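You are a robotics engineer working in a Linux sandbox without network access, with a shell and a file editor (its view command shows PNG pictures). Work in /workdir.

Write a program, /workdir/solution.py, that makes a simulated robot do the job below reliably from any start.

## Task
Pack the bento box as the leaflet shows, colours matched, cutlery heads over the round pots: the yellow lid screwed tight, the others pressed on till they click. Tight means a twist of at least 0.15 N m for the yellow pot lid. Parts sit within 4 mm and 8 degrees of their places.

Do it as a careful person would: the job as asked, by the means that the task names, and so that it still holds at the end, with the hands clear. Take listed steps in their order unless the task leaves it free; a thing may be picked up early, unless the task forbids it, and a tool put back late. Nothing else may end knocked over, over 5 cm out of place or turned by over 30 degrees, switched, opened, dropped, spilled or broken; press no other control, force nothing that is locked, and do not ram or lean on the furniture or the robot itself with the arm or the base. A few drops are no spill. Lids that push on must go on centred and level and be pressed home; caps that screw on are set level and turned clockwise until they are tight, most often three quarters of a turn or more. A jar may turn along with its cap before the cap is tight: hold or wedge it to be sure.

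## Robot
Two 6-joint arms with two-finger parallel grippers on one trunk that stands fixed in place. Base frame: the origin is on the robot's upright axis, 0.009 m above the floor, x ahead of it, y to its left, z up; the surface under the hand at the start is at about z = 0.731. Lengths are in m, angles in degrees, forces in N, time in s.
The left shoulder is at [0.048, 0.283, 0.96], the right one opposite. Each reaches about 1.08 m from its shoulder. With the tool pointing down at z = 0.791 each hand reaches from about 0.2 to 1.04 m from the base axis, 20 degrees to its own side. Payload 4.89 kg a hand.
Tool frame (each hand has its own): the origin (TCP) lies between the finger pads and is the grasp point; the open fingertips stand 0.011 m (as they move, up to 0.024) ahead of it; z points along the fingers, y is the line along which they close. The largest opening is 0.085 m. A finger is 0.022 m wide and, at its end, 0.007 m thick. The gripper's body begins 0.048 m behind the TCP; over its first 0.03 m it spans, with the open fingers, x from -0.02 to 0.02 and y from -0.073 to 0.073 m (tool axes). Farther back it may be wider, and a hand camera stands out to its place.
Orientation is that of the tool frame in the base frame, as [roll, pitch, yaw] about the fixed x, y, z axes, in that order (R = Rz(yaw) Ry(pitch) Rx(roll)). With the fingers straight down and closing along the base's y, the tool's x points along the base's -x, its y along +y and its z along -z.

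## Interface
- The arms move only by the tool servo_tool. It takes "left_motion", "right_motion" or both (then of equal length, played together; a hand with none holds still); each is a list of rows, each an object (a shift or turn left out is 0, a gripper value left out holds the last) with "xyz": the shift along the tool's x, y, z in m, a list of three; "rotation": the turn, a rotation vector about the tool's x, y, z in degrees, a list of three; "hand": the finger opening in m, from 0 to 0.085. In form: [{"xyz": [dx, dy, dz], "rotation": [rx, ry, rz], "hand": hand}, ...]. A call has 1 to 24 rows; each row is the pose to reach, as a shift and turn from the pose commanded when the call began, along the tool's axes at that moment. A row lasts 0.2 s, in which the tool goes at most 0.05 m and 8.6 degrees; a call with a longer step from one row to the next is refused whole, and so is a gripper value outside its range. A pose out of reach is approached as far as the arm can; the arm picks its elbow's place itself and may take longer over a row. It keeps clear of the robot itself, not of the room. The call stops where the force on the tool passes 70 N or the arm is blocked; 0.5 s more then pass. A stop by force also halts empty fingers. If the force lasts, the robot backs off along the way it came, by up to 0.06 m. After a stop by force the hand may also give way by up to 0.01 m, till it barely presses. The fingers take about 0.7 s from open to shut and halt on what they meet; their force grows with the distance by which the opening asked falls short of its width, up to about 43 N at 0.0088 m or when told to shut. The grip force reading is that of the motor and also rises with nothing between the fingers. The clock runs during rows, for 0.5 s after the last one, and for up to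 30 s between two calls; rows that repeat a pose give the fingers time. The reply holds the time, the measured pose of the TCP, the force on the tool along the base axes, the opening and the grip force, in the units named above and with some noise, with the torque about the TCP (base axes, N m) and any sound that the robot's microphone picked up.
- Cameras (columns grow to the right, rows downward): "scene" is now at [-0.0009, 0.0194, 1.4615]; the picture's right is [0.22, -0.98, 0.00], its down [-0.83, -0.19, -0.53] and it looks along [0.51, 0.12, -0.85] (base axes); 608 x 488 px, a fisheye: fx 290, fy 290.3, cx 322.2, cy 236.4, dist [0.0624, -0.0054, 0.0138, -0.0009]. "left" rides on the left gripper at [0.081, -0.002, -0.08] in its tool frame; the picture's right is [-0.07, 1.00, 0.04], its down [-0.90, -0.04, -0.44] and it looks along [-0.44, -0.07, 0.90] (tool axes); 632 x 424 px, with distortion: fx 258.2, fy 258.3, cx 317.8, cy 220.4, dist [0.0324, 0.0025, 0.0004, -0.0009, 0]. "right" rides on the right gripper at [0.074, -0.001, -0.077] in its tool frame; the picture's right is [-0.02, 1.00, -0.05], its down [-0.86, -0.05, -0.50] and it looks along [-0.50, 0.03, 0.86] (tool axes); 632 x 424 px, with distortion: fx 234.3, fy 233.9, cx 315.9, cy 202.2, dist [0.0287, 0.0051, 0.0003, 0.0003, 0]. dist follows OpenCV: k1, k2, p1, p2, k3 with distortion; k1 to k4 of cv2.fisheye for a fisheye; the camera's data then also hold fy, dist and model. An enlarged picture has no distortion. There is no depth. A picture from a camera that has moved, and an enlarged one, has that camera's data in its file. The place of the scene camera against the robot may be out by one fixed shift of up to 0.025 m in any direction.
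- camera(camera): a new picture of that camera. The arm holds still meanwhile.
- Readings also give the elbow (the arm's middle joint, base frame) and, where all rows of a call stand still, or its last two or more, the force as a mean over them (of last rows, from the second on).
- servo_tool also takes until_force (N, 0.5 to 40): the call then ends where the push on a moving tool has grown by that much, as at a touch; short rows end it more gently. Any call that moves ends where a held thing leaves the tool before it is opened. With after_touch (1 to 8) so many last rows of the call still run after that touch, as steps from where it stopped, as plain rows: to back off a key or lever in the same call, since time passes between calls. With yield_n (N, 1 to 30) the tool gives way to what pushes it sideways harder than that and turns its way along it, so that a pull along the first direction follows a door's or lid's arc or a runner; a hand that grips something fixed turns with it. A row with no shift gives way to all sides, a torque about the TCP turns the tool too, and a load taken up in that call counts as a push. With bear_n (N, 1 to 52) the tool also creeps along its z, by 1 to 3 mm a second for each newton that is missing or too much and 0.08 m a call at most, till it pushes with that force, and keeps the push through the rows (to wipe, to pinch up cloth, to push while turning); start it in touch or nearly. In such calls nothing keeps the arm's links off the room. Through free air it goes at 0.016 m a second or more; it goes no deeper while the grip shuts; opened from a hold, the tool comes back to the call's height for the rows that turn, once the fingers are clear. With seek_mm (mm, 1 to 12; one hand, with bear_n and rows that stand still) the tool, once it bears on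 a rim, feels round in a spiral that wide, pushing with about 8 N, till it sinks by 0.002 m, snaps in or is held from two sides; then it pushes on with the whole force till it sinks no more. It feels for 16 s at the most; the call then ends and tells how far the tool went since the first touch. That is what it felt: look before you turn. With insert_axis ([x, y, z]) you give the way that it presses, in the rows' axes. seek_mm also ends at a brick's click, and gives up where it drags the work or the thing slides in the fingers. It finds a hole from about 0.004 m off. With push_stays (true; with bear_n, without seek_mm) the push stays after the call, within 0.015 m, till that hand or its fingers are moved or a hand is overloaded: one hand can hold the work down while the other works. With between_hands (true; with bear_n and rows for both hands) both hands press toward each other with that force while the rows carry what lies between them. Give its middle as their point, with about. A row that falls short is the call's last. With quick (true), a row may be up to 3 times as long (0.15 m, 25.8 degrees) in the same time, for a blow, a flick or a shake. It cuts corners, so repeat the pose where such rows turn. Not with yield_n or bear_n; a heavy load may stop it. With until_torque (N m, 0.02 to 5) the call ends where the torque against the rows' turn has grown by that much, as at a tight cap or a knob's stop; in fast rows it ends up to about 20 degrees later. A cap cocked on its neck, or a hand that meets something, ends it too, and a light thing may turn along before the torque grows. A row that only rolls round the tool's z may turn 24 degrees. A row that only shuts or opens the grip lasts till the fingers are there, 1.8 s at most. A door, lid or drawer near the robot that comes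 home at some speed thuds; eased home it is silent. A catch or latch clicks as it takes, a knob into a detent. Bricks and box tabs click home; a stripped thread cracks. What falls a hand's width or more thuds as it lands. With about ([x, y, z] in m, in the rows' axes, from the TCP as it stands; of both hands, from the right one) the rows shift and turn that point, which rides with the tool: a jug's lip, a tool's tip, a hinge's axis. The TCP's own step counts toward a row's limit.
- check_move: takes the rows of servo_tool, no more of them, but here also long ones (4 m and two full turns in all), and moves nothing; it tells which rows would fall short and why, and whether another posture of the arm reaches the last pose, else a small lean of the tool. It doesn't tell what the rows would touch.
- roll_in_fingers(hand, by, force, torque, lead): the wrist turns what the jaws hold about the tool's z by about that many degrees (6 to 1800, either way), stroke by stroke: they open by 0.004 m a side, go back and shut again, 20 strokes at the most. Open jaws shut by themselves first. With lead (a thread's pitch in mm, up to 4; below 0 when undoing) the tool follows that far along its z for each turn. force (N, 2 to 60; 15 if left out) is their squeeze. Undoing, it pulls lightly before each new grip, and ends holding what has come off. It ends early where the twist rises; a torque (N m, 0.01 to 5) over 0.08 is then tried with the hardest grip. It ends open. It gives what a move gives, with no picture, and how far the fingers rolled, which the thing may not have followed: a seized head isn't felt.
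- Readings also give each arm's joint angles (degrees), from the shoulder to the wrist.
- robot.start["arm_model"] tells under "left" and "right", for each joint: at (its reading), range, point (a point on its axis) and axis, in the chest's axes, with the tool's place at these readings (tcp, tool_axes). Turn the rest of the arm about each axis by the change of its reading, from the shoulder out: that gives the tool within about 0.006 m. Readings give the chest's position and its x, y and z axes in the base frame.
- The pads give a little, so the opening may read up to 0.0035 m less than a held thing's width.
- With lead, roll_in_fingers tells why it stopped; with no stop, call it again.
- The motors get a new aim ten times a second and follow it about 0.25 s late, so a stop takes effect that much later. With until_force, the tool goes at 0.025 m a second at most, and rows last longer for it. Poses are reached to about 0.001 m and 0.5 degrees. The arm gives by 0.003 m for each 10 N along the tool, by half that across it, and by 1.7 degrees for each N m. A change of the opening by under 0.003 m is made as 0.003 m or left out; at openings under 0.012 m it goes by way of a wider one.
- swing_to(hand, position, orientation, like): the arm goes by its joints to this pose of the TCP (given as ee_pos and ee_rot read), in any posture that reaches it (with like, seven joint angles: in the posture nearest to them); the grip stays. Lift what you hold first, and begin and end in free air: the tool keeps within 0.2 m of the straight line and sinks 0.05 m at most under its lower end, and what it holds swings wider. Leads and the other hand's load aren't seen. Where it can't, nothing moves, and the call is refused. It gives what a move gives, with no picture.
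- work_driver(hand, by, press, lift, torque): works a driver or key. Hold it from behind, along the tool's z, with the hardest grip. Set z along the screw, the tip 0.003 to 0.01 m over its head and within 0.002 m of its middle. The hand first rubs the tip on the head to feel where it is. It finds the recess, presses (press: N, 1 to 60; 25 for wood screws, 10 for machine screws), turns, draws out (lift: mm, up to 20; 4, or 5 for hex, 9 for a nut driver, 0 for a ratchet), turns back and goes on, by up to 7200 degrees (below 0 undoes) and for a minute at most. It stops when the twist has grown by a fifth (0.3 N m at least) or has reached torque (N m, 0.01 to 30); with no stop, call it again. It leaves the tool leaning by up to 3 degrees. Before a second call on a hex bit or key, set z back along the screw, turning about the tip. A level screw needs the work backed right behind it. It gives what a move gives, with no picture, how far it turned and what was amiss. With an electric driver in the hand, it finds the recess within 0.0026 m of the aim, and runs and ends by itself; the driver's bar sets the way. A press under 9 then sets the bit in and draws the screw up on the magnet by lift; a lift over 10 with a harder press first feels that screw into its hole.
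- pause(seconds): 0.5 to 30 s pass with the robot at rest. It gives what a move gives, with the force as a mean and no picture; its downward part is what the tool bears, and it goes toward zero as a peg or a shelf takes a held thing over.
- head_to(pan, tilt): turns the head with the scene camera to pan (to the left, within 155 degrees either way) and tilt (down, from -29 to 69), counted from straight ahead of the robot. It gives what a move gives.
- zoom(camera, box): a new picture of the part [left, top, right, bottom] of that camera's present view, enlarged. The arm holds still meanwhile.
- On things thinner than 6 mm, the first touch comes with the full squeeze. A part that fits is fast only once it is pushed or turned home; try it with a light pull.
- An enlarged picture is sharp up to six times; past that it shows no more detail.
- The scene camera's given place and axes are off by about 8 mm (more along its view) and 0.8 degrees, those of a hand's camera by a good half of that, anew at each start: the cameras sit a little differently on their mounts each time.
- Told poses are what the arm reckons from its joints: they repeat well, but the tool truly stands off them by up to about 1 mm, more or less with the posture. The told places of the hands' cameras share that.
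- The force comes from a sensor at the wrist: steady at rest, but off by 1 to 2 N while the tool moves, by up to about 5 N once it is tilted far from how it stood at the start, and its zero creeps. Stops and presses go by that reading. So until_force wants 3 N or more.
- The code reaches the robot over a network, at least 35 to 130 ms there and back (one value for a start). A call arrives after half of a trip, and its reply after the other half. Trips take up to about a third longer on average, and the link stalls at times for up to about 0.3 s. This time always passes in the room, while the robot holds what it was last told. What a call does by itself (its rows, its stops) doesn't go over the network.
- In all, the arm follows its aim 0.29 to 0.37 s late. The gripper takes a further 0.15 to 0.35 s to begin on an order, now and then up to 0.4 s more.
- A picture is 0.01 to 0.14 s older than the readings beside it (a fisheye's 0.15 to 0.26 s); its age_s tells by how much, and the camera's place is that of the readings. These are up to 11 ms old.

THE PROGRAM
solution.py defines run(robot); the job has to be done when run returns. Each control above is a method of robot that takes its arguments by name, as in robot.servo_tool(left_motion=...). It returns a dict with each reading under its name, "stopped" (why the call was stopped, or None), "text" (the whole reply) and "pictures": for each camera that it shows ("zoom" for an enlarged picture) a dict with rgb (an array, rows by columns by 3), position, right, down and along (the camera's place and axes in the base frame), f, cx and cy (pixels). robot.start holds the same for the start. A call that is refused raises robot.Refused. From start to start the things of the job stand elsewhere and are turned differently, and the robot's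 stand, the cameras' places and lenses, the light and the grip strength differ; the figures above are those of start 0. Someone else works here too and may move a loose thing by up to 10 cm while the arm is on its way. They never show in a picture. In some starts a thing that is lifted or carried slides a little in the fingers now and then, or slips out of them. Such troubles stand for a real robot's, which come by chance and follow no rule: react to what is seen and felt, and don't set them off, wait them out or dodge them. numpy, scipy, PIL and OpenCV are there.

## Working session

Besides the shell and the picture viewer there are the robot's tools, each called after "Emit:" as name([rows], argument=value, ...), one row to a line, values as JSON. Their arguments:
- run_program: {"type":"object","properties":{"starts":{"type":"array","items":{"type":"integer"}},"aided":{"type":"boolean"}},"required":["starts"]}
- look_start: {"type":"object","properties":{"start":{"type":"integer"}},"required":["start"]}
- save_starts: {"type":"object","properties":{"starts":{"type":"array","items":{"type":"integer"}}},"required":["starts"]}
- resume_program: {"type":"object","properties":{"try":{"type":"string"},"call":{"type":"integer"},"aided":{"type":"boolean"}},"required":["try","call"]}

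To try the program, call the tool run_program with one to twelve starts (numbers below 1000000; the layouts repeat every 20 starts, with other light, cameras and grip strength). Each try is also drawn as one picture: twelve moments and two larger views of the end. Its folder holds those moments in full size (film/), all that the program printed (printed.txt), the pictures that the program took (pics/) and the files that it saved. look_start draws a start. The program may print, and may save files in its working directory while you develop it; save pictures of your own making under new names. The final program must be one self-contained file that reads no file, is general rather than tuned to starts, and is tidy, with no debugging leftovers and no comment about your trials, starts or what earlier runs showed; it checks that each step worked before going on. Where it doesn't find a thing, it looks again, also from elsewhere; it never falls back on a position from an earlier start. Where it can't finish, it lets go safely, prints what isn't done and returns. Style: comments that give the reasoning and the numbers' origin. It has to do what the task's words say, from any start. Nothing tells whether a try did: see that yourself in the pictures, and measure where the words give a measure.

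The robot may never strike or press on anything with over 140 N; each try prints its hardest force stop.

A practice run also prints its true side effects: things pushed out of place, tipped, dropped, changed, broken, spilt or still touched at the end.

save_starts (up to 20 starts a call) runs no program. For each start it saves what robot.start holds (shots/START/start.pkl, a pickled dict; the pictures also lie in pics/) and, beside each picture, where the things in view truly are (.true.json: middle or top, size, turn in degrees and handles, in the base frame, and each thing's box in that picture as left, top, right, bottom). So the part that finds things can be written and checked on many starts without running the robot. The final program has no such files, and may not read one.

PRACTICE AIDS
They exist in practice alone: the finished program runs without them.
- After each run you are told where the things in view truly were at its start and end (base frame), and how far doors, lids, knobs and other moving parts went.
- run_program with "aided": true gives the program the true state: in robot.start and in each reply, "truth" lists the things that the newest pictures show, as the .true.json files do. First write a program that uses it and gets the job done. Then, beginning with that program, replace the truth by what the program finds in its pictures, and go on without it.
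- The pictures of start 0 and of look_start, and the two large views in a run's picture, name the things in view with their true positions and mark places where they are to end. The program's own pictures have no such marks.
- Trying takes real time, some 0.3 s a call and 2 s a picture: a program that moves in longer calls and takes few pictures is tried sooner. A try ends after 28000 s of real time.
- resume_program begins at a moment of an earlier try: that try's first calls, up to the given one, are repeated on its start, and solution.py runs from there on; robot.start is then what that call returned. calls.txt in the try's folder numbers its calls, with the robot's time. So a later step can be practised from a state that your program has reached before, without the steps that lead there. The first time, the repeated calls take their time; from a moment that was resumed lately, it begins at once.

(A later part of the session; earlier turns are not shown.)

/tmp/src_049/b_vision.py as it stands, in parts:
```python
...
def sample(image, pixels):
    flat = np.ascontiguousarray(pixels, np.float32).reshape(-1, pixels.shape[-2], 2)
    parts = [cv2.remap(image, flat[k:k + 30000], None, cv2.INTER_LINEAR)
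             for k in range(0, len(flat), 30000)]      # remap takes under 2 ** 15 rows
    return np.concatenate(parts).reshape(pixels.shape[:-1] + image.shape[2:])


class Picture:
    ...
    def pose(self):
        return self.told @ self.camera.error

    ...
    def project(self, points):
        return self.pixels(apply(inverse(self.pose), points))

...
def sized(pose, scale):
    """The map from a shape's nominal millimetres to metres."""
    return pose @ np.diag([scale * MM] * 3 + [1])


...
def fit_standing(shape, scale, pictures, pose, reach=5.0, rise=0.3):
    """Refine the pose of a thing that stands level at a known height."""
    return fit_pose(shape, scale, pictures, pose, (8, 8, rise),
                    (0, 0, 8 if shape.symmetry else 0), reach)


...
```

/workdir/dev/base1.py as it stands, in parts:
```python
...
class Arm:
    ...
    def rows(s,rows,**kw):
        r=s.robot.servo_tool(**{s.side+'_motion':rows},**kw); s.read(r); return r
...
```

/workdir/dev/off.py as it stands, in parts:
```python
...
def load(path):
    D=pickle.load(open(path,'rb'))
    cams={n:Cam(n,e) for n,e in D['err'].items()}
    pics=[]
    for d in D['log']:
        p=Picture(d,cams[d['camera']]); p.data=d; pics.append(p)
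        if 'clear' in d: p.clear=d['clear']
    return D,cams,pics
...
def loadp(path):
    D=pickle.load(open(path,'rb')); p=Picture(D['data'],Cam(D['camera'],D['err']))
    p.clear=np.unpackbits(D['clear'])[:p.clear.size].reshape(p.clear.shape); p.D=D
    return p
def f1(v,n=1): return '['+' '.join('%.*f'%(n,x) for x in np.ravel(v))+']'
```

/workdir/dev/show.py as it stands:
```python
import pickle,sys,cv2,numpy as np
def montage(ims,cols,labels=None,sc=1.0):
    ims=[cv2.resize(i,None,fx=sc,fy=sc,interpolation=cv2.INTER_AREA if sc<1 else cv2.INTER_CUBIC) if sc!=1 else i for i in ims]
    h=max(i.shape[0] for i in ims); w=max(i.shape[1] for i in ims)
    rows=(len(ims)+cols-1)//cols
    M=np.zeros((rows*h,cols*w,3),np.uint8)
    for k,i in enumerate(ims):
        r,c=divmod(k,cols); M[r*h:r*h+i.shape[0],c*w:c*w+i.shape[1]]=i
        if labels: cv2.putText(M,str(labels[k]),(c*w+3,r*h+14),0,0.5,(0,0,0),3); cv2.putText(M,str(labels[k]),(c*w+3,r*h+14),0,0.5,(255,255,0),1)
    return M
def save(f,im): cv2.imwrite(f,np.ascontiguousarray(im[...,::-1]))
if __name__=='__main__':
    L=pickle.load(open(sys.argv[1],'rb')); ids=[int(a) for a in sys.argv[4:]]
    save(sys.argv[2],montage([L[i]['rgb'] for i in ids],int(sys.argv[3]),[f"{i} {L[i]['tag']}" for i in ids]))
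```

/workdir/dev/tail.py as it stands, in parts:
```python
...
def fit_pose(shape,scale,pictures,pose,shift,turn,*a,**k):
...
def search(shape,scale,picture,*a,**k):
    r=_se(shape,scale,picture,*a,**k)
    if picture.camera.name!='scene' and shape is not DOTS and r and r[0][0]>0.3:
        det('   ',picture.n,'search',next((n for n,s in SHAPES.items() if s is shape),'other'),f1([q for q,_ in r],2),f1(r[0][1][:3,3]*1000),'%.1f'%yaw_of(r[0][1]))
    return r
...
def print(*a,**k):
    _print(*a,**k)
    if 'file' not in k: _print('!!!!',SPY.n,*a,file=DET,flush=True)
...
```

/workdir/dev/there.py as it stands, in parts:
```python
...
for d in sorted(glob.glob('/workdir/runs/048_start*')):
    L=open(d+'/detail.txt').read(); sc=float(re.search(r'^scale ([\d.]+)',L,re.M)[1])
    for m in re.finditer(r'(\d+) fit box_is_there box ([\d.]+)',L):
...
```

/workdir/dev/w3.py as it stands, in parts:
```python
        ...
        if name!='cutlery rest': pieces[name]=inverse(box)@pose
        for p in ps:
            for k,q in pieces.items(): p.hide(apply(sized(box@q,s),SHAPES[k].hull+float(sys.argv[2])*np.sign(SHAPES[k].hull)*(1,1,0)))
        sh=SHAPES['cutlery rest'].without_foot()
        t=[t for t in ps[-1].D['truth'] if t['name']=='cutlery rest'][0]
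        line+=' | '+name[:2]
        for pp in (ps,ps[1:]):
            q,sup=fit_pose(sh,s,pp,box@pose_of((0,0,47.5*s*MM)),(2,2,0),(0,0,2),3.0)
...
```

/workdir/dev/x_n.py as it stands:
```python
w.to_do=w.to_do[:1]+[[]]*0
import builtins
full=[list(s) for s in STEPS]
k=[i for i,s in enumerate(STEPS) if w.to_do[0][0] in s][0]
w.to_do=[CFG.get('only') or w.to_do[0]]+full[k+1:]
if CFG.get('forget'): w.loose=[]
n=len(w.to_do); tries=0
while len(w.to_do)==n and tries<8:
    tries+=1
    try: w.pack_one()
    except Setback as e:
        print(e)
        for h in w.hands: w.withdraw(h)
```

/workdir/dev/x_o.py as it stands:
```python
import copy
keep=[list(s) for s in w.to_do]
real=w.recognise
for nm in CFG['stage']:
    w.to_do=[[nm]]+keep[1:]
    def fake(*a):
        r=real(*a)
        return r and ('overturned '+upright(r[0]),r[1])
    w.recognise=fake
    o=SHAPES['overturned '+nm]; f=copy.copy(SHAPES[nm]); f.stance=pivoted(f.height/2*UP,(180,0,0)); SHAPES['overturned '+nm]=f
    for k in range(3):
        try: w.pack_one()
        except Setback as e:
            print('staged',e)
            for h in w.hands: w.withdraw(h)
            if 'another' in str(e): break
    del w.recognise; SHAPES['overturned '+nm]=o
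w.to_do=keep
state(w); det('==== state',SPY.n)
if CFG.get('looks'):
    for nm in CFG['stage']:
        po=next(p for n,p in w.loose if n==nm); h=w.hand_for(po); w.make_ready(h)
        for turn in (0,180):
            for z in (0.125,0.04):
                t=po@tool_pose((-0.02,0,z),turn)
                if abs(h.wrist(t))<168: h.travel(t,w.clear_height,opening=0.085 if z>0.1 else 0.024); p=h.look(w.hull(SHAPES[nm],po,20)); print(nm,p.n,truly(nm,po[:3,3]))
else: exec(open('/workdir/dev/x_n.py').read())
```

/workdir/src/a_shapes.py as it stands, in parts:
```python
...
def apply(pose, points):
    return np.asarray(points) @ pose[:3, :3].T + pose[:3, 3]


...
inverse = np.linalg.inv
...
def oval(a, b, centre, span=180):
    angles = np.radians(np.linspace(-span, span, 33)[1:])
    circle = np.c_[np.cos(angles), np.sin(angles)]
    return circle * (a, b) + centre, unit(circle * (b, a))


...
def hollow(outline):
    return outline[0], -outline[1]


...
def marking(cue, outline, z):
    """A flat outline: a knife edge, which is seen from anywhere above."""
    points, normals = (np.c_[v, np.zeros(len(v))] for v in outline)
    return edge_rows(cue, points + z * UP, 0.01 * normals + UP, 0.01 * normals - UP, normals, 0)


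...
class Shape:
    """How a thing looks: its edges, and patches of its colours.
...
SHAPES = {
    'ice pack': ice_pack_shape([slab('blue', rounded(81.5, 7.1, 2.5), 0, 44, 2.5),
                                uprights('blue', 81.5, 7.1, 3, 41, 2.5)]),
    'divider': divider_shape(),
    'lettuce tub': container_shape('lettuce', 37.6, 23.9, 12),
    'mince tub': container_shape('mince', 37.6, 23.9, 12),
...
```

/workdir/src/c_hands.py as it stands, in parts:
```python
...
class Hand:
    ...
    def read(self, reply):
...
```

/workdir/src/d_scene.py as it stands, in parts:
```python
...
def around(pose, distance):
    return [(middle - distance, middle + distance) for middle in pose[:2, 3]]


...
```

Emit:
resume_program(try="049_start163", call=432)

```text
start 163: the program ran to its end; ended at 990 s after 102 calls; force stops 0; side effects: none; picture: runs/055_start163/film.png
truly, at the start (base frame, m): bento box middle [0.553, -0.025, 0.781], turned -167.0 degrees; ice pack middle [0.385, -0.187, 0.767], turned 164.0 degrees; divider middle [0.602, -0.279, 0.772], turned 105.0 degrees; divider middle [0.638, -0.269, 0.772], turned 105.0 degrees; lettuce tub middle [0.511, -0.275, 0.764], turned -92.0 degrees; mince tub middle [0.385, -0.336, 0.764], turned 157.0 degrees; salsa pot middle [0.643, -0.523, 0.764], turned 115.0 degrees; dressing pot middle [0.72, -0.229, 0.764], turned 30.0 degrees; travel fork middle [0.361, 0.277, 0.749], turned -103.0 degrees; travel spoon middle [0.338, 0.089, 0.749], turned -96.0 degrees; cutlery rest middle [0.425, 0.239, 0.751], turned -100.0 degrees; green tub lid middle [0.376, -0.476, 0.75], turned 119.0 degrees; brown tub lid middle [0.66, -0.441, 0.75], turned 24.0 degrees; red pot lid middle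 [0.469, -0.536, 0.75], turned 130.0 degrees; yellow pot lid middle [0.463, -0.609, 0.75], turned -99.0 degrees; bento lid middle [0.618, 0.205, 0.763], turned 178.0 degrees
truly, at the end (base frame, m): bento box middle [0.556, -0.023, 0.781], turned -168.0 degrees; ice pack middle [0.556, -0.022, 0.771], turned 13.0 degrees; lettuce tub middle [0.625, -0.053, 0.768], turned -168.0 degrees; mince tub middle [0.606, 0.034, 0.768], turned -168.0 degrees; travel fork middle [0.421, -0.417, 0.749], turned -179.0 degrees; travel spoon middle [0.423, -0.42, 0.758], turned -180.0 degrees; cutlery rest middle [0.556, -0.023, 0.801], turned -168.0 degrees; green tub lid middle [0.625, -0.053, 0.785], turned -167.0 degrees; brown tub lid middle [0.606, 0.034, 0.785], turned 13.0 degrees; red pot lid middle [0.506, -0.079, 0.785], turned 83.0 degrees; yellow pot lid middle [0.488, 0.008, 0.785], turned 80.0 degrees; bento lid middle [0.618, 0.205, 0.763], turned 178.0 degrees; divider rack middle [0.62, -0.274, 0.753], turned -75.0 degrees
staged the overturned fork is no longer where it was seen
staged the fork has to be set down for another grasp
staged the spoon has to be set down for another grasp
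               ~~~~^^^^^^^^^^^^^^^^^^^^^^^^^^^^^^^^^^^^^^^^^^^^^^
  File "<string>", line 22, in <module>
StopIteration

left: [['spoon', 'fork'], ['box lid']] calls 534 cpu 6
```

```bash
cd /workdir && sed -i 's/w.to_do=\[\[nm\]\]+keep\[1:\]/w.to_do=[[nm],keep[1]+[o for o in keep[0] if o!=nm]]+keep[2:]/' dev/x_o.py
```

```text
(no output)
```

Emit:
resume_program(try="049_start163", call=432)

```text
start 163: the program ran to its end; ended at 1006 s after 100 calls; force stops 0; side effects: none; picture: runs/056_start163/film.png
truly, at the start (base frame, m): bento box middle [0.553, -0.025, 0.781], turned -167.0 degrees; ice pack middle [0.385, -0.187, 0.767], turned 164.0 degrees; divider middle [0.602, -0.279, 0.772], turned 105.0 degrees; divider middle [0.638, -0.269, 0.772], turned 105.0 degrees; lettuce tub middle [0.511, -0.275, 0.764], turned -92.0 degrees; mince tub middle [0.385, -0.336, 0.764], turned 157.0 degrees; salsa pot middle [0.643, -0.523, 0.764], turned 115.0 degrees; dressing pot middle [0.72, -0.229, 0.764], turned 30.0 degrees; travel fork middle [0.361, 0.277, 0.749], turned -103.0 degrees; travel spoon middle [0.338, 0.089, 0.749], turned -96.0 degrees; cutlery rest middle [0.425, 0.239, 0.751], turned -100.0 degrees; green tub lid middle [0.376, -0.476, 0.75], turned 119.0 degrees; brown tub lid middle [0.66, -0.441, 0.75], turned 24.0 degrees; red pot lid middle [0.469, -0.536, 0.75], turned 130.0 degrees; yellow pot lid middle [0.463, -0.609, 0.75], turned -99.0 degrees; bento lid middle [0.618, 0.205, 0.763], turned 178.0 degrees
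truly, at the end (base frame, m): bento box middle [0.556, -0.023, 0.781], turned -168.0 degrees; ice pack middle [0.556, -0.022, 0.771], turned 13.0 degrees; divider middle [0.616, -0.01, 0.771], turned -168.0 degrees; divider middle [0.497, -0.035, 0.771], turned -167.0 degrees; lettuce tub middle [0.625, -0.053, 0.768], turned -168.0 degrees; mince tub middle [0.606, 0.034, 0.768], turned -168.0 degrees; travel fork middle [0.42, -0.421, 0.749], turned -180.0 degrees; travel spoon middle [0.419, -0.38, 0.749], turned -180.0 degrees; cutlery rest middle [0.556, -0.023, 0.801], turned -168.0 degrees; green tub lid middle [0.625, -0.053, 0.785], turned -167.0 degrees; brown tub lid middle [0.606, 0.034, 0.785], turned 13.0 degrees; red pot lid middle [0.506, -0.079, 0.785], turned 83.0 degrees; yellow pot lid middle [0.488, 0.008, 0.785], turned 80.0 degrees; bento lid middle [0.618, 0.205, 0.763], turned 178.0 degrees; divider rack middle [0.62, -0.274, 0.753], turned -75.0 degrees
staged the overturned fork is no longer where it was seen
staged the fork has to be set down for another grasp
staged the spoon has to be set down for another grasp
fork 514 None
fork 516 None
fork 519 None
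fork 521 None
spoon 524 None
spoon 526 None
spoon 529 None
spoon 531 None
left: [['spoon', 'fork'], ['box lid']] calls 532 cpu 5
```

```bash
cd /workdir && python3 - <<'EOF'
exec(open('/workdir/dev/off.py').read())
fs=['056_start163/dbg/%s'%n for n in (514,516,519,521,524,526,529,531)]+['054_start163/dbg/%s'%n for n in (461,464,518,521)]
ims=[cv2.resize(loadp(f'runs/{f}.pkl').D['data']['rgb'],(400,268),interpolation=cv2.INTER_AREA) for f in fs]
cv2.imwrite('/tmp/m.png',np.vstack([np.hstack(ims[k:k+4]) for k in (0,4,8)])[...,::-1])
EOF
```

```text
(no output)
```

View /tmp/m.png

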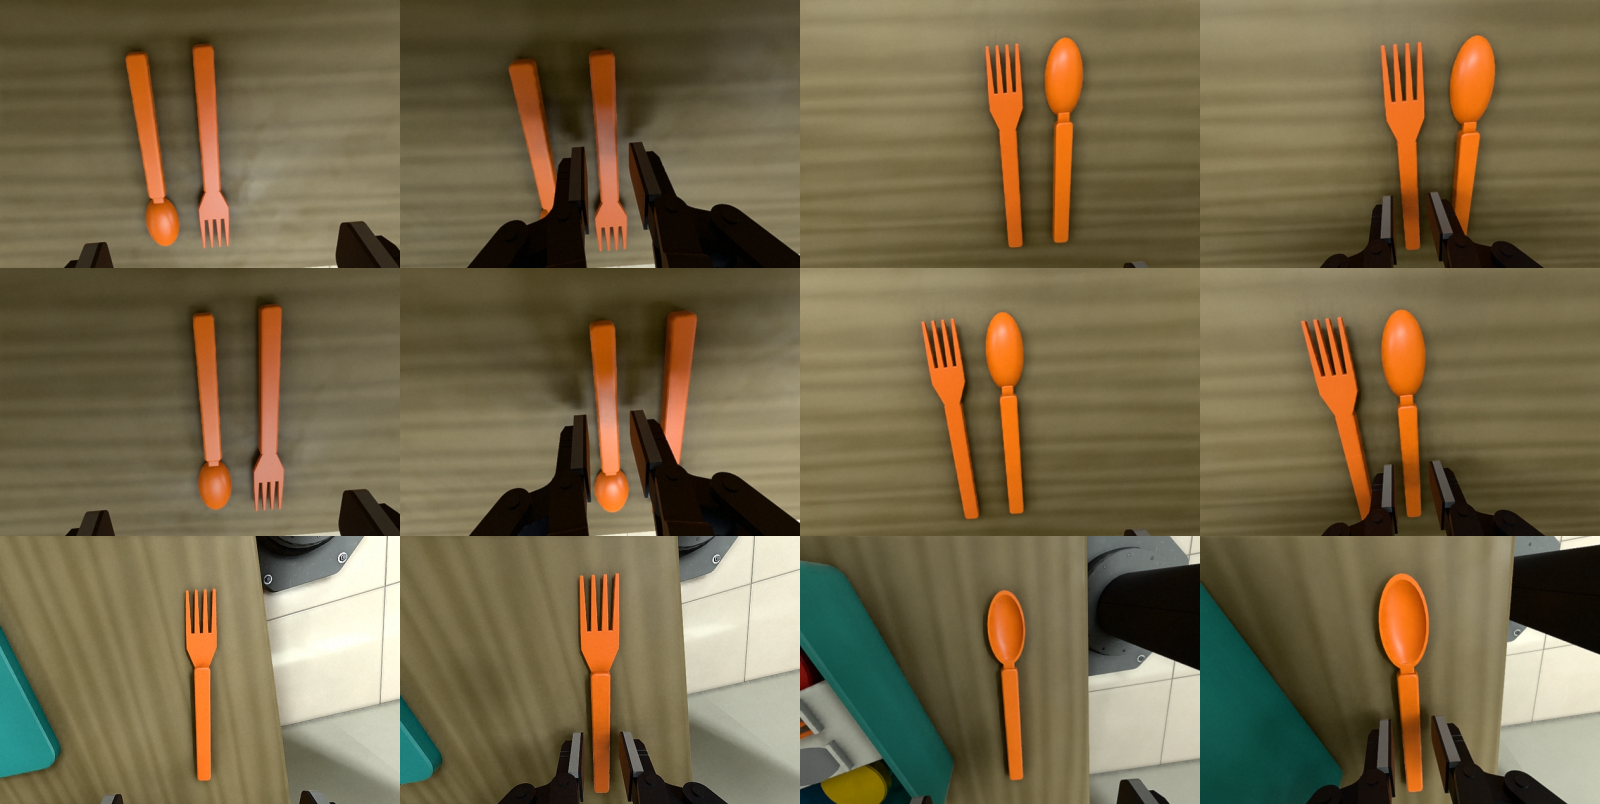

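```bash
cd /workdir && cat > /tmp/h.py <<'EOF'
exec(open('/workdir/dev/off.py').read())
import re,collections
def sub(name,head):
    s=SHAPES[name]; return Shape(s.half,2,9,360,[s.rows[(s.points[:,0]>24)==head]],[])
def meas(name,ps):
    _,sc,po,su=max((e for e in ps[-1].D['fits'] if e[0]==name),key=lambda e:e[3]) if ps[-1].D['fits'] else (0,SC,PO[name],0)
    po=fit_standing(SHAPES[name],sc,ps[-1:],po,rise=0)[0]
    out=[]
    for views in (ps,ps[-1:]):
        a,b=[fit_standing(sub(name,h),sc,views,po,3.0,rise=5) for h in (True,False)]
        out+=[1000*(a[0]-po)[2,3],1000*(a[0]-b[0])[2,3],a[1]]
    return out
S=pickle.load(open(sorted(glob.glob('runs/056_start163/state/*.pkl'))[-1],'rb'))['d']; SC=S['scale']; PO=dict(S['loose'])
for name,pairs in (('fork',((514,516),(519,521))),('spoon',((524,526),(529,531)))):
    for pr in pairs: print('over',name,f1(meas(name,[loadp(f'runs/056_start163/dbg/{n}.pkl') for n in pr])))
res=collections.defaultdict(list)
for d in sorted(glob.glob('runs/0[34]*_start*')):
    try: L=open(d+'/detail.txt').read()
    except: continue
    for n,name,n0 in set(re.findall(r' (\d+) fit take (spoon|fork) [01]\.[05-9].*\n +(\d+) fit take',L)):
        try: ps=[loadp(f'{d}/dbg/{int(k):03d}.pkl') for k in (n0,n)]
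        except Exception as e: continue
        res[name].append(meas(name,ps))
for k,v in res.items():
    v=np.array(v); print(k,len(v)); 
    for q in (0,5,50,95,100): print('  ',q,f1(np.percentile(v,q,axis=0)))
EOF
python3 /tmp/h.py
```

```text
over fork [3.9 12.6 0.8 4.9 4.7 0.7]
over fork [3.6 4.3 1.0 4.4 4.0 1.0]
over spoon [-3.6 -6.5 0.8 -3.4 -3.1 0.7]
over spoon [-5.4 -6.2 1.0 -6.6 -6.8 1.0]
spoon 37
   0 [-2.7 -3.4 0.8 -2.9 -2.7 0.9]
   5 [-1.9 -2.0 0.9 -1.9 -1.9 1.0]
   50 [-0.4 -0.3 1.0 -0.8 -0.7 1.0]
   95 [0.2 5.7 1.0 0.7 1.3 1.0]
   100 [1.1 8.5 1.0 1.2 2.0 1.0]
fork 42
   0 [-2.5 -6.6 0.9 -2.3 -4.2 0.9]
   5 [-2.3 -2.9 0.9 -2.2 -3.2 0.9]
   50 [-1.1 -1.1 1.0 -1.3 -1.2 1.0]
   95 [0.3 4.3 1.0 -0.5 -0.2 1.0]
   100 [0.4 7.5 1.0 0.1 0.4 1.0]
```

```bash
cd /workdir && python3 - <<'EOF'
s=open('/tmp/h.py').read()
a=s.index("    for views in"); b=s.index("    return out")
s=s[:a]+'''    for p in ps:
        for w in (1.2,1.6,2.0):
            if name=='spoon': e=marking('light',hollow(oval(24-w*1.5,12.5-w,(51,0))),6.7)
            else: e=marking('light',(np.array([(23.5+w,y) for y in np.linspace(-4,4,12)]),np.tile((1,0),(12,1))),8)
            out.append(10*fit_pose(Shape((75,12),2,9,360,[e],[]),sc,[p],po,(.3,.3,0),(0,0,0),1.0 if name=='spoon' else 1.8)[1])
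'''+s[b:]
open('/tmp/h2.py','w').write(s)
EOF
python3 /tmp/h2.py
```

```text
over fork [0.0 0.0 0.0 0.0 0.0 0.0]
over fork [0.0 0.0 0.0 0.0 0.0 0.0]
over spoon [2.7 2.6 1.7 0.0 0.0 0.0]
over spoon [0.0 0.0 0.0 0.0 0.0 0.0]
spoon 37
   0 [3.8 4.6 5.0 3.7 4.1 4.2]
   5 [4.4 4.9 5.3 4.1 4.6 4.6]
   50 [5.6 6.1 6.2 5.5 6.1 5.8]
   95 [7.2 7.6 8.2 7.3 8.3 8.1]
   100 [7.5 8.0 8.6 8.1 8.6 8.2]
fork 42
   0 [0.0 0.0 0.0 0.0 0.0 0.0]
   5 [9.2 8.4 9.2 0.0 0.0 0.0]
   50 [10.0 10.0 10.0 9.6 10.0 9.6]
   95 [10.0 10.0 10.0 10.0 10.0 10.0]
   100 [10.0 10.0 10.0 10.0 10.0 10.0]
```

```bash
cd /workdir && python3 - <<'EOF'
s=open('/tmp/h.py').read()
a=s.index("    for views in"); b=s.index("    return out")
s=s[:a]+'''    if name=='spoon': return [0]
    p=ps[0]
    q=[search(SHAPES[n],sc,p,around(po,0.016),po[2,3])[0] for n in ('fork','overturned fork')]
    out+=[100*(q[1][0]-q[0][0])]
    po=q[0][1]
    e=marking('light',(np.array([(25,y) for y in np.linspace(-4,4,12)]),np.tile((1,0),(12,1))),8)
    out.append(10*fit_pose(Shape((75,12),2,9,360,[e],[]),sc,[p],po,(.3,.3,0),(0,0,0),1.8)[1])
    out.append(1000*(fit_standing(sub(name,True),sc,[p],po,3.0,rise=5)[0]-po)[2,3])
    if out[1]<5 or out[0]>-3: print(f1(out),f1(apply(inverse(po),p.pose[:3,3])*1000))
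'''+s[b:]
open('/tmp/h2.py','w').write(s)
EOF
python3 /tmp/h2.py | grep -v "spoon\| \[0.0\]"
```

```text
Traceback (most recent call last):
  File "/tmp/h2.py", line 21, in <module>
    for pr in pairs: print('over',name,f1(meas(name,[loadp(f'runs/056_start163/dbg/{n}.pkl') for n in pr])))
                                          ~~~~^^^^^^^^^^^^^^^^^^^^^^^^^^^^^^^^^^^^^^^^^^^^^^^^^^^^^^^^^^^^
  File "/tmp/h2.py", line 11, in meas
    q=[search(SHAPES[n],sc,p,around(po,0.016),po[2,3])[0] for n in ('fork','overturned fork')]
       ~~~~~~~~~~~~~~~~~~~~~~~~~~~~~~~~~~~~~~~~~~~~~~~^^^
IndexError: list index out of range
```

```bash
cd /workdir && cat > /tmp/h3.py <<'EOF'
exec(open('/workdir/dev/off.py').read())
import re
S=pickle.load(open(sorted(glob.glob('runs/056_start163/state/*.pkl'))[-1],'rb'))['d']; SC=S['scale']; PO=dict(S['loose'])
def hs(p,name,po,sc):
    pts=np.vstack([x[1] for x in SHAPES[name].patches])
    rgb=sample(p.smooth,p.project(apply(sized(po,sc),pts)))
    return cv2.cvtColor(rgb[:,None],cv2.COLOR_RGB2HSV)[:,0]
h=hs(loadp('runs/056_start163/dbg/514.pkl'),'fork',PO['fork'],SC); print(f1(h[:,0],0),f1(h[:,1],2),f1(h[:,2],2))
R=[]
for d in sorted(glob.glob('runs/0[34]*_start*')):
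    try: L=open(d+'/detail.txt').read()
    except: continue
    for n,name,n0 in set(re.findall(r' (\d+) fit take (spoon|fork) [01]\.[05-9].*\n +(\d+) fit take',L)):
        p=loadp(f'{d}/dbg/{int(n0):03d}.pkl'); _,sc,po,su=max((e for e in p.D['fits'] if e[0]==name),key=lambda e:e[3])
        h=hs(p,name,po,sc); R.append([np.percentile(h[:,0],25),np.percentile(h[:,1],25)])
print(np.percentile(R,(0,2,5,25,50,100),axis=0).round(2).T)
EOF
python3 /tmp/h3.py; sed -i 's/^import re,collections/import re,collections; COLOURS["orange"]=(8,54,0.42,1,0.3)/' /tmp/h2.py; python3 /tmp/h2.py | grep -v "spoon\| \[0.0\]"; ls dev
```

```text
[25 23 20 18 16 15 14 15 14 15 14 15 14 14] [0.91 0.85 0.76 0.67 0.58 0.50 0.46 0.43 0.46 0.44 0.42 0.47 0.44 0.43] [0.74 0.74 0.78 0.84 0.86 0.89 0.91 0.92 0.92 0.92 0.93 0.93 0.92 0.93]
[[22.13 23.01 23.75 25.86 27.52 32.94]
 [ 0.71  0.78  0.81  0.88  0.93  1.  ]]
[13.6 0.0 4.1] [-114.1 -6.5 203.4]
over fork [13.6 0.0 4.1]
[5.3 0.0 3.5] [68.6 6.1 203.8]
over fork [5.3 0.0 3.5]
[-2.6 10.0 -1.4] [63.5 -1.9 192.4]
[-0.7 10.0 -1.7] [62.2 -5.6 201.6]
[-2.0 10.0 -2.7] [35.8 -2.9 192.7]
fork 42
   0 [-25.1 6.7 -3.5]
   5 [-22.9 9.2 -2.7]
   50 [-14.9 10.0 -1.9]
   95 [-2.7 10.0 -0.9]
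   100 [-0.7 10.0 -0.6]
base0.py
base1.py
brown.py
build.sh
cfg.json
check.py
check2.py
colors.py
cols.py
cut.py
dims.py
ed.py
expo.py
fall.py
fall2.py
final.sh
heights.py
held.py
ik2.py
k.sh
leaf.py
leaf2.py
leaf3.py
leaf4.py
leaf5.py
leaf6.py
letgo.py
levels.py
m1.py
m2.py
m3.py
m4.py
m5.py
m6.py
m7.py
miss.py
off.py
pitch.py
refit.py
rest.py
s.sh
shots.py
show.py
slips.py
sum.py
surv.py
surv1.py
surv2.py
surv3.py
surv4.py
t1.py
t2.py
t3.py
tail.py
tail_survey.py
there.py
torq.py
two.py
v.sh
w2.py
w3.py
w4.py
w5.py
w6.py
wall.py
x1.py
x2.py
x3.py
x4.py
x_drag.py
x_n.py
x_o.py
x_p.py
x_stop.py
```

```bash
cd /workdir && wc -l src/*.py && cat src/a_shapes.py
```

```text
  439 src/a_shapes.py
  290 src/b_vision.py
  210 src/c_hands.py
  285 src/d_scene.py
  709 src/e_job.py
   15 src/f_run.py
 1948 total
"""Pack the bento box in the leaflet's order: ice pack, dividers, containers, their lids, cutlery
rest, cutlery, box lid.

All parts share one scale factor, so each is described once, in nominal millimetres.  The hand
cameras are calibrated on the box, which also gives that factor and the table's height.  A part
is found by its colours, and its outline is then fitted to the picture's edges.  The seats and
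slots leave about 0.7 mm of play, so the held part and its place are both measured again, by the
same camera, just before it goes in.

Every step is checked by depth, sound or picture.  One that fails raises a Setback: what is held
is set down, and the part is looked for and taken anew.

Poses are 4 x 4 matrices in the base frame; lengths are in metres and angles in degrees, unless
they are said to be otherwise.
"""
import re
from dataclasses import dataclass, replace
from itertools import product

import cv2
import numpy as np
from scipy.ndimage import gaussian_filter1d, label, minimum_filter, uniform_filter
from scipy.optimize import least_squares
from scipy.spatial.transform import Rotation

MM = 0.001
UP = np.array([0.0, 0.0, 1.0])


class Setback(Exception):
    """A step did not work out; it may be tried again."""


# ------------------------------------------------------------------------------------ poses

def pose_of(position=(0, 0, 0), yaw=0.0):
    """A level frame."""
    return twist(position, (0, 0, np.radians(yaw)))


def twist(shift, turn):
    """A shift and a turn, the latter as a rotation vector in radians."""
    pose = np.eye(4)
    pose[:3, :3] = cv2.Rodrigues(np.array(turn, float))[0]
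    pose[:3, 3] = shift
    return pose


def raised(pose, height):
    return pose_of((0, 0, height)) @ pose


def at_height(pose, z):
    return raised(pose, z - pose[2, 3])


def pivoted(point, turn):
    """A turn (a rotation vector in degrees) about a point."""
    return twist(point, np.radians(turn)) @ pose_of(np.negative(point))


def apply(pose, points):
    return np.asarray(points) @ pose[:3, :3].T + pose[:3, 3]


def unit(vectors):
    return vectors / (np.linalg.norm(vectors, axis=-1, keepdims=True) + 1e-12)


def wrap(angle, period=360.0):
    return (angle + period / 2) % period - period / 2


def yaw_of(pose):
    """Heading of a frame, taken from its y axis so that it also serves a downward tool."""
    return np.degrees(np.arctan2(-pose[0, 1], pose[1, 1]))


def tilt_of(pose):
    return np.degrees(np.arccos(np.clip(pose[2, 2], -1, 1)))


def turn_between(a, b):
    """Rotation vector from frame a to frame b, in a's axes and degrees."""
    return Rotation.from_matrix(a[:3, :3].T @ b[:3, :3]).as_rotvec(degrees=True)


def apart(a, b):
    """Level distance between two frames."""
    return np.linalg.norm(a[:2, 3] - b[:2, 3])


inverse = np.linalg.inv


# ---------------------------------------------------------------------------------- colours

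def contrast(a, b):
    """Ratio of two channels; the offset keeps the grain of dark pixels down."""
    return (a - b) / (a + b + 0.06)


def tealness(r, g, b):
    return (g - r - abs(g - b)) / (g + r + 0.06)


def capped(value, knee):
    """Flatten a cue above the knee, so that a sheen on the part does not pass for its outline."""
    return np.minimum(value, knee + 0.1 * (value - knee))


def whiteness(r, g, b):
    low, high = np.minimum(np.minimum(r, g), b), np.maximum(np.maximum(r, g), b)
    return low / (high + 0.06) + 0.3 * np.log(low + 0.06)


def own_tint(r, g, b):
    """The tint in which a part differs from what is round it, as brown may from wood in any way.
    The first axis runs along the outline, the second across it."""
    tint = np.array([4.5 * contrast(r, g), 1.5 * contrast(g, b)])
    step = np.median(tint[:, :, :1] - tint[:, :, -1:], axis=1, keepdims=True)
    return (tint * step).sum(0) / (np.linalg.norm(step, axis=0) + 0.045)


# An outline is where its cue falls, going outward.  Only the fall counts, so a camera's colour
# cast does not matter, and as the cues are ratios, shadows hardly do.  They are scaled so that a
# clear edge falls by about 0.25, and the cameras' grain by under 0.05.
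CUES = {
    'teal': lambda r, g, b: capped(tealness(r, g, b), 0.15),
    'dot': lambda r, g, b: -tealness(r, g, b),
    'blue': lambda r, g, b: capped(2 * contrast(b, g), 0.3),
    'green': lambda r, g, b: capped(contrast(g, np.maximum(r, b)), 0.25),
    'red': lambda r, g, b: capped(contrast(r, g), 0.45),
    'yellow': lambda r, g, b: contrast(np.minimum(r, g), b) + 0.2 * np.log(r + 0.06),
    'tint': own_tint,
    'white': whiteness,
    'light': lambda r, g, b: np.log(r + g + b + 0.2),
    'print': lambda r, g, b: -np.log(r + g + b + 0.2),
}

# Windows that tell parts of like shape apart, wide enough for exposures from half to one and a
# half times the usual: range of hue (degrees), range of saturation, lowest value.
COLOURS = {
    'teal': (152, 202, 0.22, 1, 0.05),
    'blue': (190, 234, 0.18, 1, 0.2),
    'green': (88, 142, 0.3, 1, 0.12),
    'red': (-16, 22, 0.45, 1, 0.18),
    'yellow': (35, 68, 0.45, 1, 0.3),
    'orange': (10, 54, 0.5, 1, 0.3),
    'brown': (10, 50, 0.38, 1, 0.1),
    'white': (0, 360, 0, 0.36, 0.28),
    'shaded white': (0, 360, 0, 0.36, 0),
    'any food': (0, 360, 0.33, 1, 0),
    'lettuce': (62, 125, 0.25, 1, 0.12),
    'mince': (-5, 52, 0.15, 1, 0.04),
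    'salsa': (-18, 42, 0.35, 1, 0.15),
    'dressing': (20, 62, 0.25, 1, 0.25),
}


def has_colour(hsv, name):
    h_low, h_high, s_low, s_high, v_low = COLOURS[name]
    h, s, v = hsv[..., 0], hsv[..., 1], hsv[..., 2]
    return ((h - h_low) % 360 <= h_high - h_low) & (s >= s_low) & (s <= s_high) & (v >= v_low)


# ----------------------------------------------------------------------------------- shapes
# Nominal millimetres, measured in calibrated pictures of the parts.  A part's origin is the
# middle of its underside, x runs along its length and z up.

def rounded(a, b, radius, centre=(0, 0), spacing=4.0):
    """Points and outward normals round a rectangle of half sizes a, b with rounded corners."""
    points, normals = [], []
    corners = np.array([(1, 1), (-1, 1), (-1, -1), (1, -1)]) * (a - radius, b - radius)
    for k, corner in enumerate(corners):
        for t in fractions(radius * np.pi / 2, min(spacing, 3.0)):
            normals.append((np.cos((k + t) * np.pi / 2), np.sin((k + t) * np.pi / 2)))
            points.append(corner + radius * np.array(normals[-1]))
        side = corners[(k + 1) % 4] - corner
        for t in fractions(np.linalg.norm(side), spacing):
            normals.append((np.cos((k + 1) * np.pi / 2), np.sin((k + 1) * np.pi / 2)))
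            points.append(corner + t * side + radius * np.array(normals[-1]))
    return np.array(points) + centre, np.array(normals)


def fractions(length, spacing):
    """Even sample places along a stretch; short ones get six so that a part's ends count."""
    count = max(6, round(length / spacing)) if length > 3.5 else int(length > 1.5)
    return (np.arange(count) + 0.5) / max(count, 1)


def oval(a, b, centre, span=180):
    angles = np.radians(np.linspace(-span, span, 33)[1:])
    circle = np.c_[np.cos(angles), np.sin(angles)]
    return circle * (a, b) + centre, unit(circle * (b, a))


def polyline(corners, centre=(0, 0)):
    """Points and outward normals along corners that run anticlockwise."""
    corners = np.array(corners, float) + centre
    pairs = [(p + t * (q - p), unit(q - p)[::-1] * (1, -1))
             for p, q in zip(corners, corners[1:]) for t in fractions(np.linalg.norm(q - p), 5.0)]
    return tuple(np.array(column) for column in zip(*pairs))


def hollow(outline):
    return outline[0], -outline[1]


def edge_rows(cue, points, face_a, face_b, out, fillet):
    """Edge samples: place, normals of the two faces that meet there, way out, fillet, cue."""
    count = len(points)
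    vectors = [np.broadcast_to(v, (count, 3)) for v in (points, face_a, face_b, out)]
    return np.c_[np.hstack(vectors), np.full(count, fillet), np.full(count, list(CUES).index(cue))]


def rim(cue, outline, z, facing=1, fillet=0.0):
    """The edge between an upright wall and a top (facing 1) or an underside (-1)."""
    points, normals = (np.c_[v, np.zeros(len(v))] for v in outline)
    out = normals + facing * UP
    return edge_rows(cue, points + z * UP - fillet * out, normals, facing * UP, out, fillet)


def slab(cue, outline, bottom, top, fillet=0.0):
    return np.vstack([rim(cue, outline, top, 1, fillet), rim(cue, outline, bottom, -1, fillet)])


def marking(cue, outline, z):
    """A flat outline: a knife edge, which is seen from anywhere above."""
    points, normals = (np.c_[v, np.zeros(len(v))] for v in outline)
    return edge_rows(cue, points + z * UP, 0.01 * normals + UP, 0.01 * normals - UP, normals, 0)


def uprights(cue, a, b, bottom, top, fillet):
    """The four upright edges of a block."""
    heights = np.outer(bottom + (top - bottom) * fractions(top - bottom, 4.0), UP)
    return np.vstack([edge_rows(cue, heights + (i * (a - fillet), j * (b - fillet), 0),
                                (i, 0, 0), (0, j, 0), (i, j, 0), fillet)
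                      for i in (-1, 1) for j in (-1, 1)])


def patch(colour, xs, ys, z, facing=UP):
    """Places that have to show a colour, and the way that they face."""
    return colour, np.array([(x, y, z) for x in xs for y in ys], float), facing


class Shape:
    """How a thing looks: its edges, and patches of its colours.

    half: half length and half width; corner: the radius of its corners; symmetry: the turn that
    changes nothing (0: any).
    """

    def __init__(self, half, corner, height, symmetry, edges, patches):
        self.half, self.height, self.symmetry = np.array(half, float), height, symmetry
        self.corner, self.patches, self.stance = corner, patches, np.eye(4)
        self.footprint = np.vstack([rounded(*half, corner)[0], np.array(
            [(1, 1), (-1, 1), (-1, -1), (1, -1)]) * (self.half - 0.3 * corner)])
        self.hull = np.vstack([np.c_[self.footprint, np.full(len(self.footprint), z)]
                               for z in (0, height)])
        self.rows = rows = np.vstack(edges)
        self.points, self.face_a, self.face_b, self.out = np.split(rows[:, :12], 4, axis=1)
        self.fillet, self.cue = rows[:, 12], rows[:, 13].astype(int)
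        self.along = unit(np.cross(self.face_a, self.face_b))
        self.side = np.c_[self.out[:, :2], -self.out[:, :2]].argmax(1)

    def without_foot(self):
        """The shape as it shows in the box, where seats and guides hide its lower edge."""
        return Shape(self.half, self.corner, self.height, self.symmetry,
                     [self.rows[self.out[:, 2] >= 0]], self.patches)

    def restood(self, stance, half, height, symmetry, edges, patches):
        """The thing on another face.  stance: the pose of its upright frame, in which the edges
        are given, in the new one."""
        rows = np.vstack(edges)
        rows[:, :12] = (rows[:, :12].reshape(-1, 3) @ stance[:3, :3].T).reshape(-1, 12)
        rows[:, :3] += stance[:3, 3]
        shape = Shape(half, self.corner if stance[2, 2] < -0.5 else 2, height, symmetry, [rows],
                      patches)
        shape.stance = stance
        return shape

    def fallen(self, foot, slope, symmetry, edges, ends, top):
        """The shape after a fall about its length, toward the new +x.  foot, slope: the height and
        rise of its axis then; edges, ends: further edges and patches; top: the new top's patch."""
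        stance = twist((-self.height / 2, 0, foot), (0, np.pi / 2 - slope, 0)) @ pose_of(yaw=90)
        outer = (self.out * self.points)[:, :2].sum(1) > 0
        ends = [(colour, apply(stance, points), stance[:3, :3] @ facing)
                for colour, points, facing in ends]
        return self.restood(stance, (self.height / 2, self.half[0]),
                            2 * (foot + slope * self.height), symmetry, [self.rows[outer], *edges],
                            [top] + ends)

    def overturned(self):
        return self.restood(pivoted(self.height / 2 * UP, (180, 0, 0)), self.half, self.height,
                            self.symmetry, [self.rows], self.patches)

    def outline(self, eye, every=slice(None)):
        """Edge places, their outward directions, and which of them are contours from the eye."""
        view = unit(np.asarray(eye)[..., None, :] - self.points[every])
        a, b = (view * self.face_a[every]).sum(-1), (view * self.face_b[every]).sum(-1)
        across = np.cross(self.along[every], view)
        end_on = (across ** 2).sum(-1) < 0.2 ** 2
        across = unit(across * (across * self.out[every]).sum(-1, keepdims=True))
        return self.points[every] + self.fillet[every, None] * across, across, (a * b < 0) & ~end_on


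BOX_HALF, BOX_HEIGHT, FLOOR = (113.5, 86.5), 70.5, 4.0
# The coloured dots on the box's floor: tubs at -x, round pots at +x.
SEATS = {'green': (-59, 43), 'brown': (-59, -43), 'red': (59, 43), 'yellow': (59, -43)}
# The leaflet's colours, for each container's dot and lid.
COLOUR_OF = {'lettuce tub': 'green', 'mince tub': 'brown',
             'salsa pot': 'red', 'dressing pot': 'yellow'}
LIDS = [f'{colour} lid' for colour in COLOUR_OF.values()]
LANES = {'fork': 14, 'spoon': -14}      # as printed on the rest, with the heads toward +x
REST_TOP = 8.0
TINES = [(25, -6), (38, -11), (48, -11), (75, -10.3), (75, -8.3), (48, -7.2), (48, -5.0),
         (75, -4.1), (75, -2.1), (48, -1.1)]
FORK_HEAD = TINES + [(x, -y) for x, y in TINES[::-1]]


def box_shape(with_dots):
    edges = [slab('teal', rounded(*BOX_HALF, 14.5), 0, BOX_HEIGHT)]
    if with_dots:
        edges += [marking('dot', oval(11, 11, seat), FLOOR + 0.3) for seat in SEATS.values()]
    return Shape(BOX_HALF, 14.5, BOX_HEIGHT, 360 if with_dots else 180, edges,
                 [patch('teal', (-105, 105), (-78, -40, 40, 78), BOX_HEIGHT - 3)])


def container_shape(food, a, b, corner):
    """A white cup with walls 2 mm thick that narrows by 1.5 mm a side toward its foot."""
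    edges = [rim('white', rounded(a, b, corner), 38),
             rim('white', hollow(rounded(a - 2, b - 2, corner - 2)), 38),
             rim('white', rounded(a - 1.5, b - 1.5, corner - 1.5), 0, -1)]
    return Shape((a, b), corner, 38, 0 if a == b else 180, edges,
                 [patch(food, np.linspace(-a / 2, a / 2, 5), (-b / 3, 0, b / 3), 34)])


def fallen_container(shape):
    """Its sides now make the outline; the food or the white bottom tells which end is in view."""
    a, b = shape.half
    sides = [uprights('white', a - less, b - less, z - 5, z + 5, shape.corner - less)
             for z, less in ((8, 1.2), (19, 0.75), (30, 0.3))]
    ends = [patch('any food', (-a / 3, 0, a / 3), (b / 2,), 38),
            patch('shaded white', (-a / 3, 0, a / 3), (b / 2,), 0, -UP)]
    return shape.fallen(b - 1.5, 1.5 / 38, 360, sides, ends,
                        patch('white', (-11, 0, 11), (-a / 3, 0, a / 3), 2 * b - 3))


def lid_shape(colour, cue, a, b, corner):
    return Shape((a, b), corner, 11, 0 if a == b else 180,
                 [rim(cue, rounded(a, b, corner), 11, 1, 0.5),
                  rim(cue, rounded(a, b, corner), 0, -1)],
                 [patch(colour, np.linspace(-a, a, 5) * 0.6, (-0.6 * b, 0, 0.6 * b), 11)])


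def skirt_shape(lid):
    inside = hollow(rounded(*lid.half - 3.4, lid.corner - 3.4))
    return Shape(lid.half, lid.corner, 11, lid.symmetry, [marking('light', inside, 11)], [])


def cutlery_shape(head, head_z):
    return Shape((75, 12.5), 2, 9, 360,
                 [slab('tint', polyline([(23, 6), (-74.7, 6), (-74.7, -6), (23, -6)]), 0, 9, 2),
                  marking('tint', head, head_z)],
                 [patch('orange', range(-65, 20, 12), (0,), 7),
                  patch('orange', (40, 45), (-6, 0, 6), head_z)])


def ice_pack_shape(edges):
    return Shape((81.5, 7.1), 2.5, 44, 180, edges, [patch('blue', range(-70, 71, 20), (0,), 42)])


def rib_tops():
    """The ice pack has a pair of ribs on each side: the dividers' inner slots."""
    return [marking('light', (np.array([(x + 1.2 * out, side * y) for y in range(8, 12)]),
                              np.tile((out, 0), (4, 1))), 42.4)
            for x, out, side in product((-4.4, 4.4), (-1, 1), (-1, 1))]


def divider_shape():
    sides = [polyline([(47, 2), (-47, 2)]), polyline([(-47, -2), (47, -2)])]
    ends = np.array([(i * 50.5, y) for i in (-1, 1) for y in np.linspace(-0.8, 0.8, 8)])
    return Shape((50.5, 2), 0.5, 44, 180,
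                 [rim('white', side, 44, 1, 0.5) for side in sides]
                 + [slab('white', (ends, np.sign(ends) * (1, 0)), 0, 44, 4),
                    uprights('white', 50.5, 2, 4, 40, 0.5)],
                 [patch('white', range(-40, 41, 20), (0,), z) for z in (42, 34)])


def flat_divider_shape():
    shape = Shape((50.5, 22), 4, 4, 180, [slab('white', rounded(50.5, 22, 4), 0, 4, 0.5)],
                  [patch('white', range(-40, 41, 20), (y,), 4) for y in (-15, 0, 15)])
    shape.stance = twist((0, 22, 2), (np.pi / 2, 0, 0))
    return shape


EMPTY_BOX, BOX, RIBS = box_shape(True), box_shape(False), ice_pack_shape(rib_tops())
SHAPES = {
    'ice pack': ice_pack_shape([slab('blue', rounded(81.5, 7.1, 2.5), 0, 44, 2.5),
                                uprights('blue', 81.5, 7.1, 3, 41, 2.5)]),
    'divider': divider_shape(),
    'lettuce tub': container_shape('lettuce', 37.6, 23.9, 12),
    'mince tub': container_shape('mince', 37.6, 23.9, 12),
    'salsa pot': container_shape('salsa', 22.7, 22.7, 22.7),
    'dressing pot': container_shape('dressing', 18.8, 18.8, 18.8),
    'green lid': lid_shape('green', 'green', 41.5, 27.5, 15.6),
    'brown lid': lid_shape('brown', 'tint', 41.5, 27.5, 15.6),
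    'red lid': lid_shape('red', 'red', 26.5, 26.5, 26.5),
    'yellow lid': lid_shape('yellow', 'yellow', 22.5, 22.5, 22.5),
    'cutlery rest': Shape((108, 27), 1.5, 14, 360,
                          [slab('white', rounded(108, 27, 1.5), 0, REST_TOP, 2.3),
                           marking('print', oval(24, 12.5, (51, LANES['spoon'])), REST_TOP),
                           marking('print', polyline(FORK_HEAD, (0, LANES['fork'])), REST_TOP)]
                          + [marking('print', polyline(side, (0, y)), REST_TOP)
                             for y in LANES.values()
                             for side in ([(0, 6), (-55, 6)], [(-55, -6), (0, -6)])],
                          [patch('white', (-98, -88, 88, 98), (-17, 0, 17), REST_TOP)]),
    'spoon': cutlery_shape(oval(24, 12.5, (51, 0), 145), 6.7),
    'fork': cutlery_shape(polyline(FORK_HEAD), 2.5),
    'box lid': Shape((117.5, 90.5), 18.3, 11, 180,
                     [slab('teal', rounded(117.4, 90.4, 18.4), 0, 10),
                      rim('white', rounded(50, 8, 2), 34.3, 1, 2.5)],
                     [patch('teal', (-95, -70, 70, 95), (-70, 0, 70), 10),
                      patch('white', range(-40, 41, 20), (0,), 34)]),
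}
# A part that slips or is pushed may land on another face.  The ice pack then lies on its ribs.
SHAPES.update({f'fallen {name}': fallen_container(SHAPES[name]) for name in COLOUR_OF})
SHAPES['fallen ice pack'] = SHAPES['ice pack'].fallen(
    12, 0, 180, [], [], patch('blue', (-15, 15), range(-70, 71, 20), 19))
SHAPES['flat divider'] = flat_divider_shape()
SHAPES.update({f'overturned {name}': SHAPES[name].overturned() for name in (*LIDS, *LANES)})
# A lid's outline is the same either way up; what tells is the inner edge of its skirt.
SKIRTS = {name: skirt_shape(SHAPES[name]) for name in LIDS}


def upright(name):
    """The name of the part itself, whichever way it lies."""
    return re.sub('^(fallen|flat|overturned) ', '', name)
```

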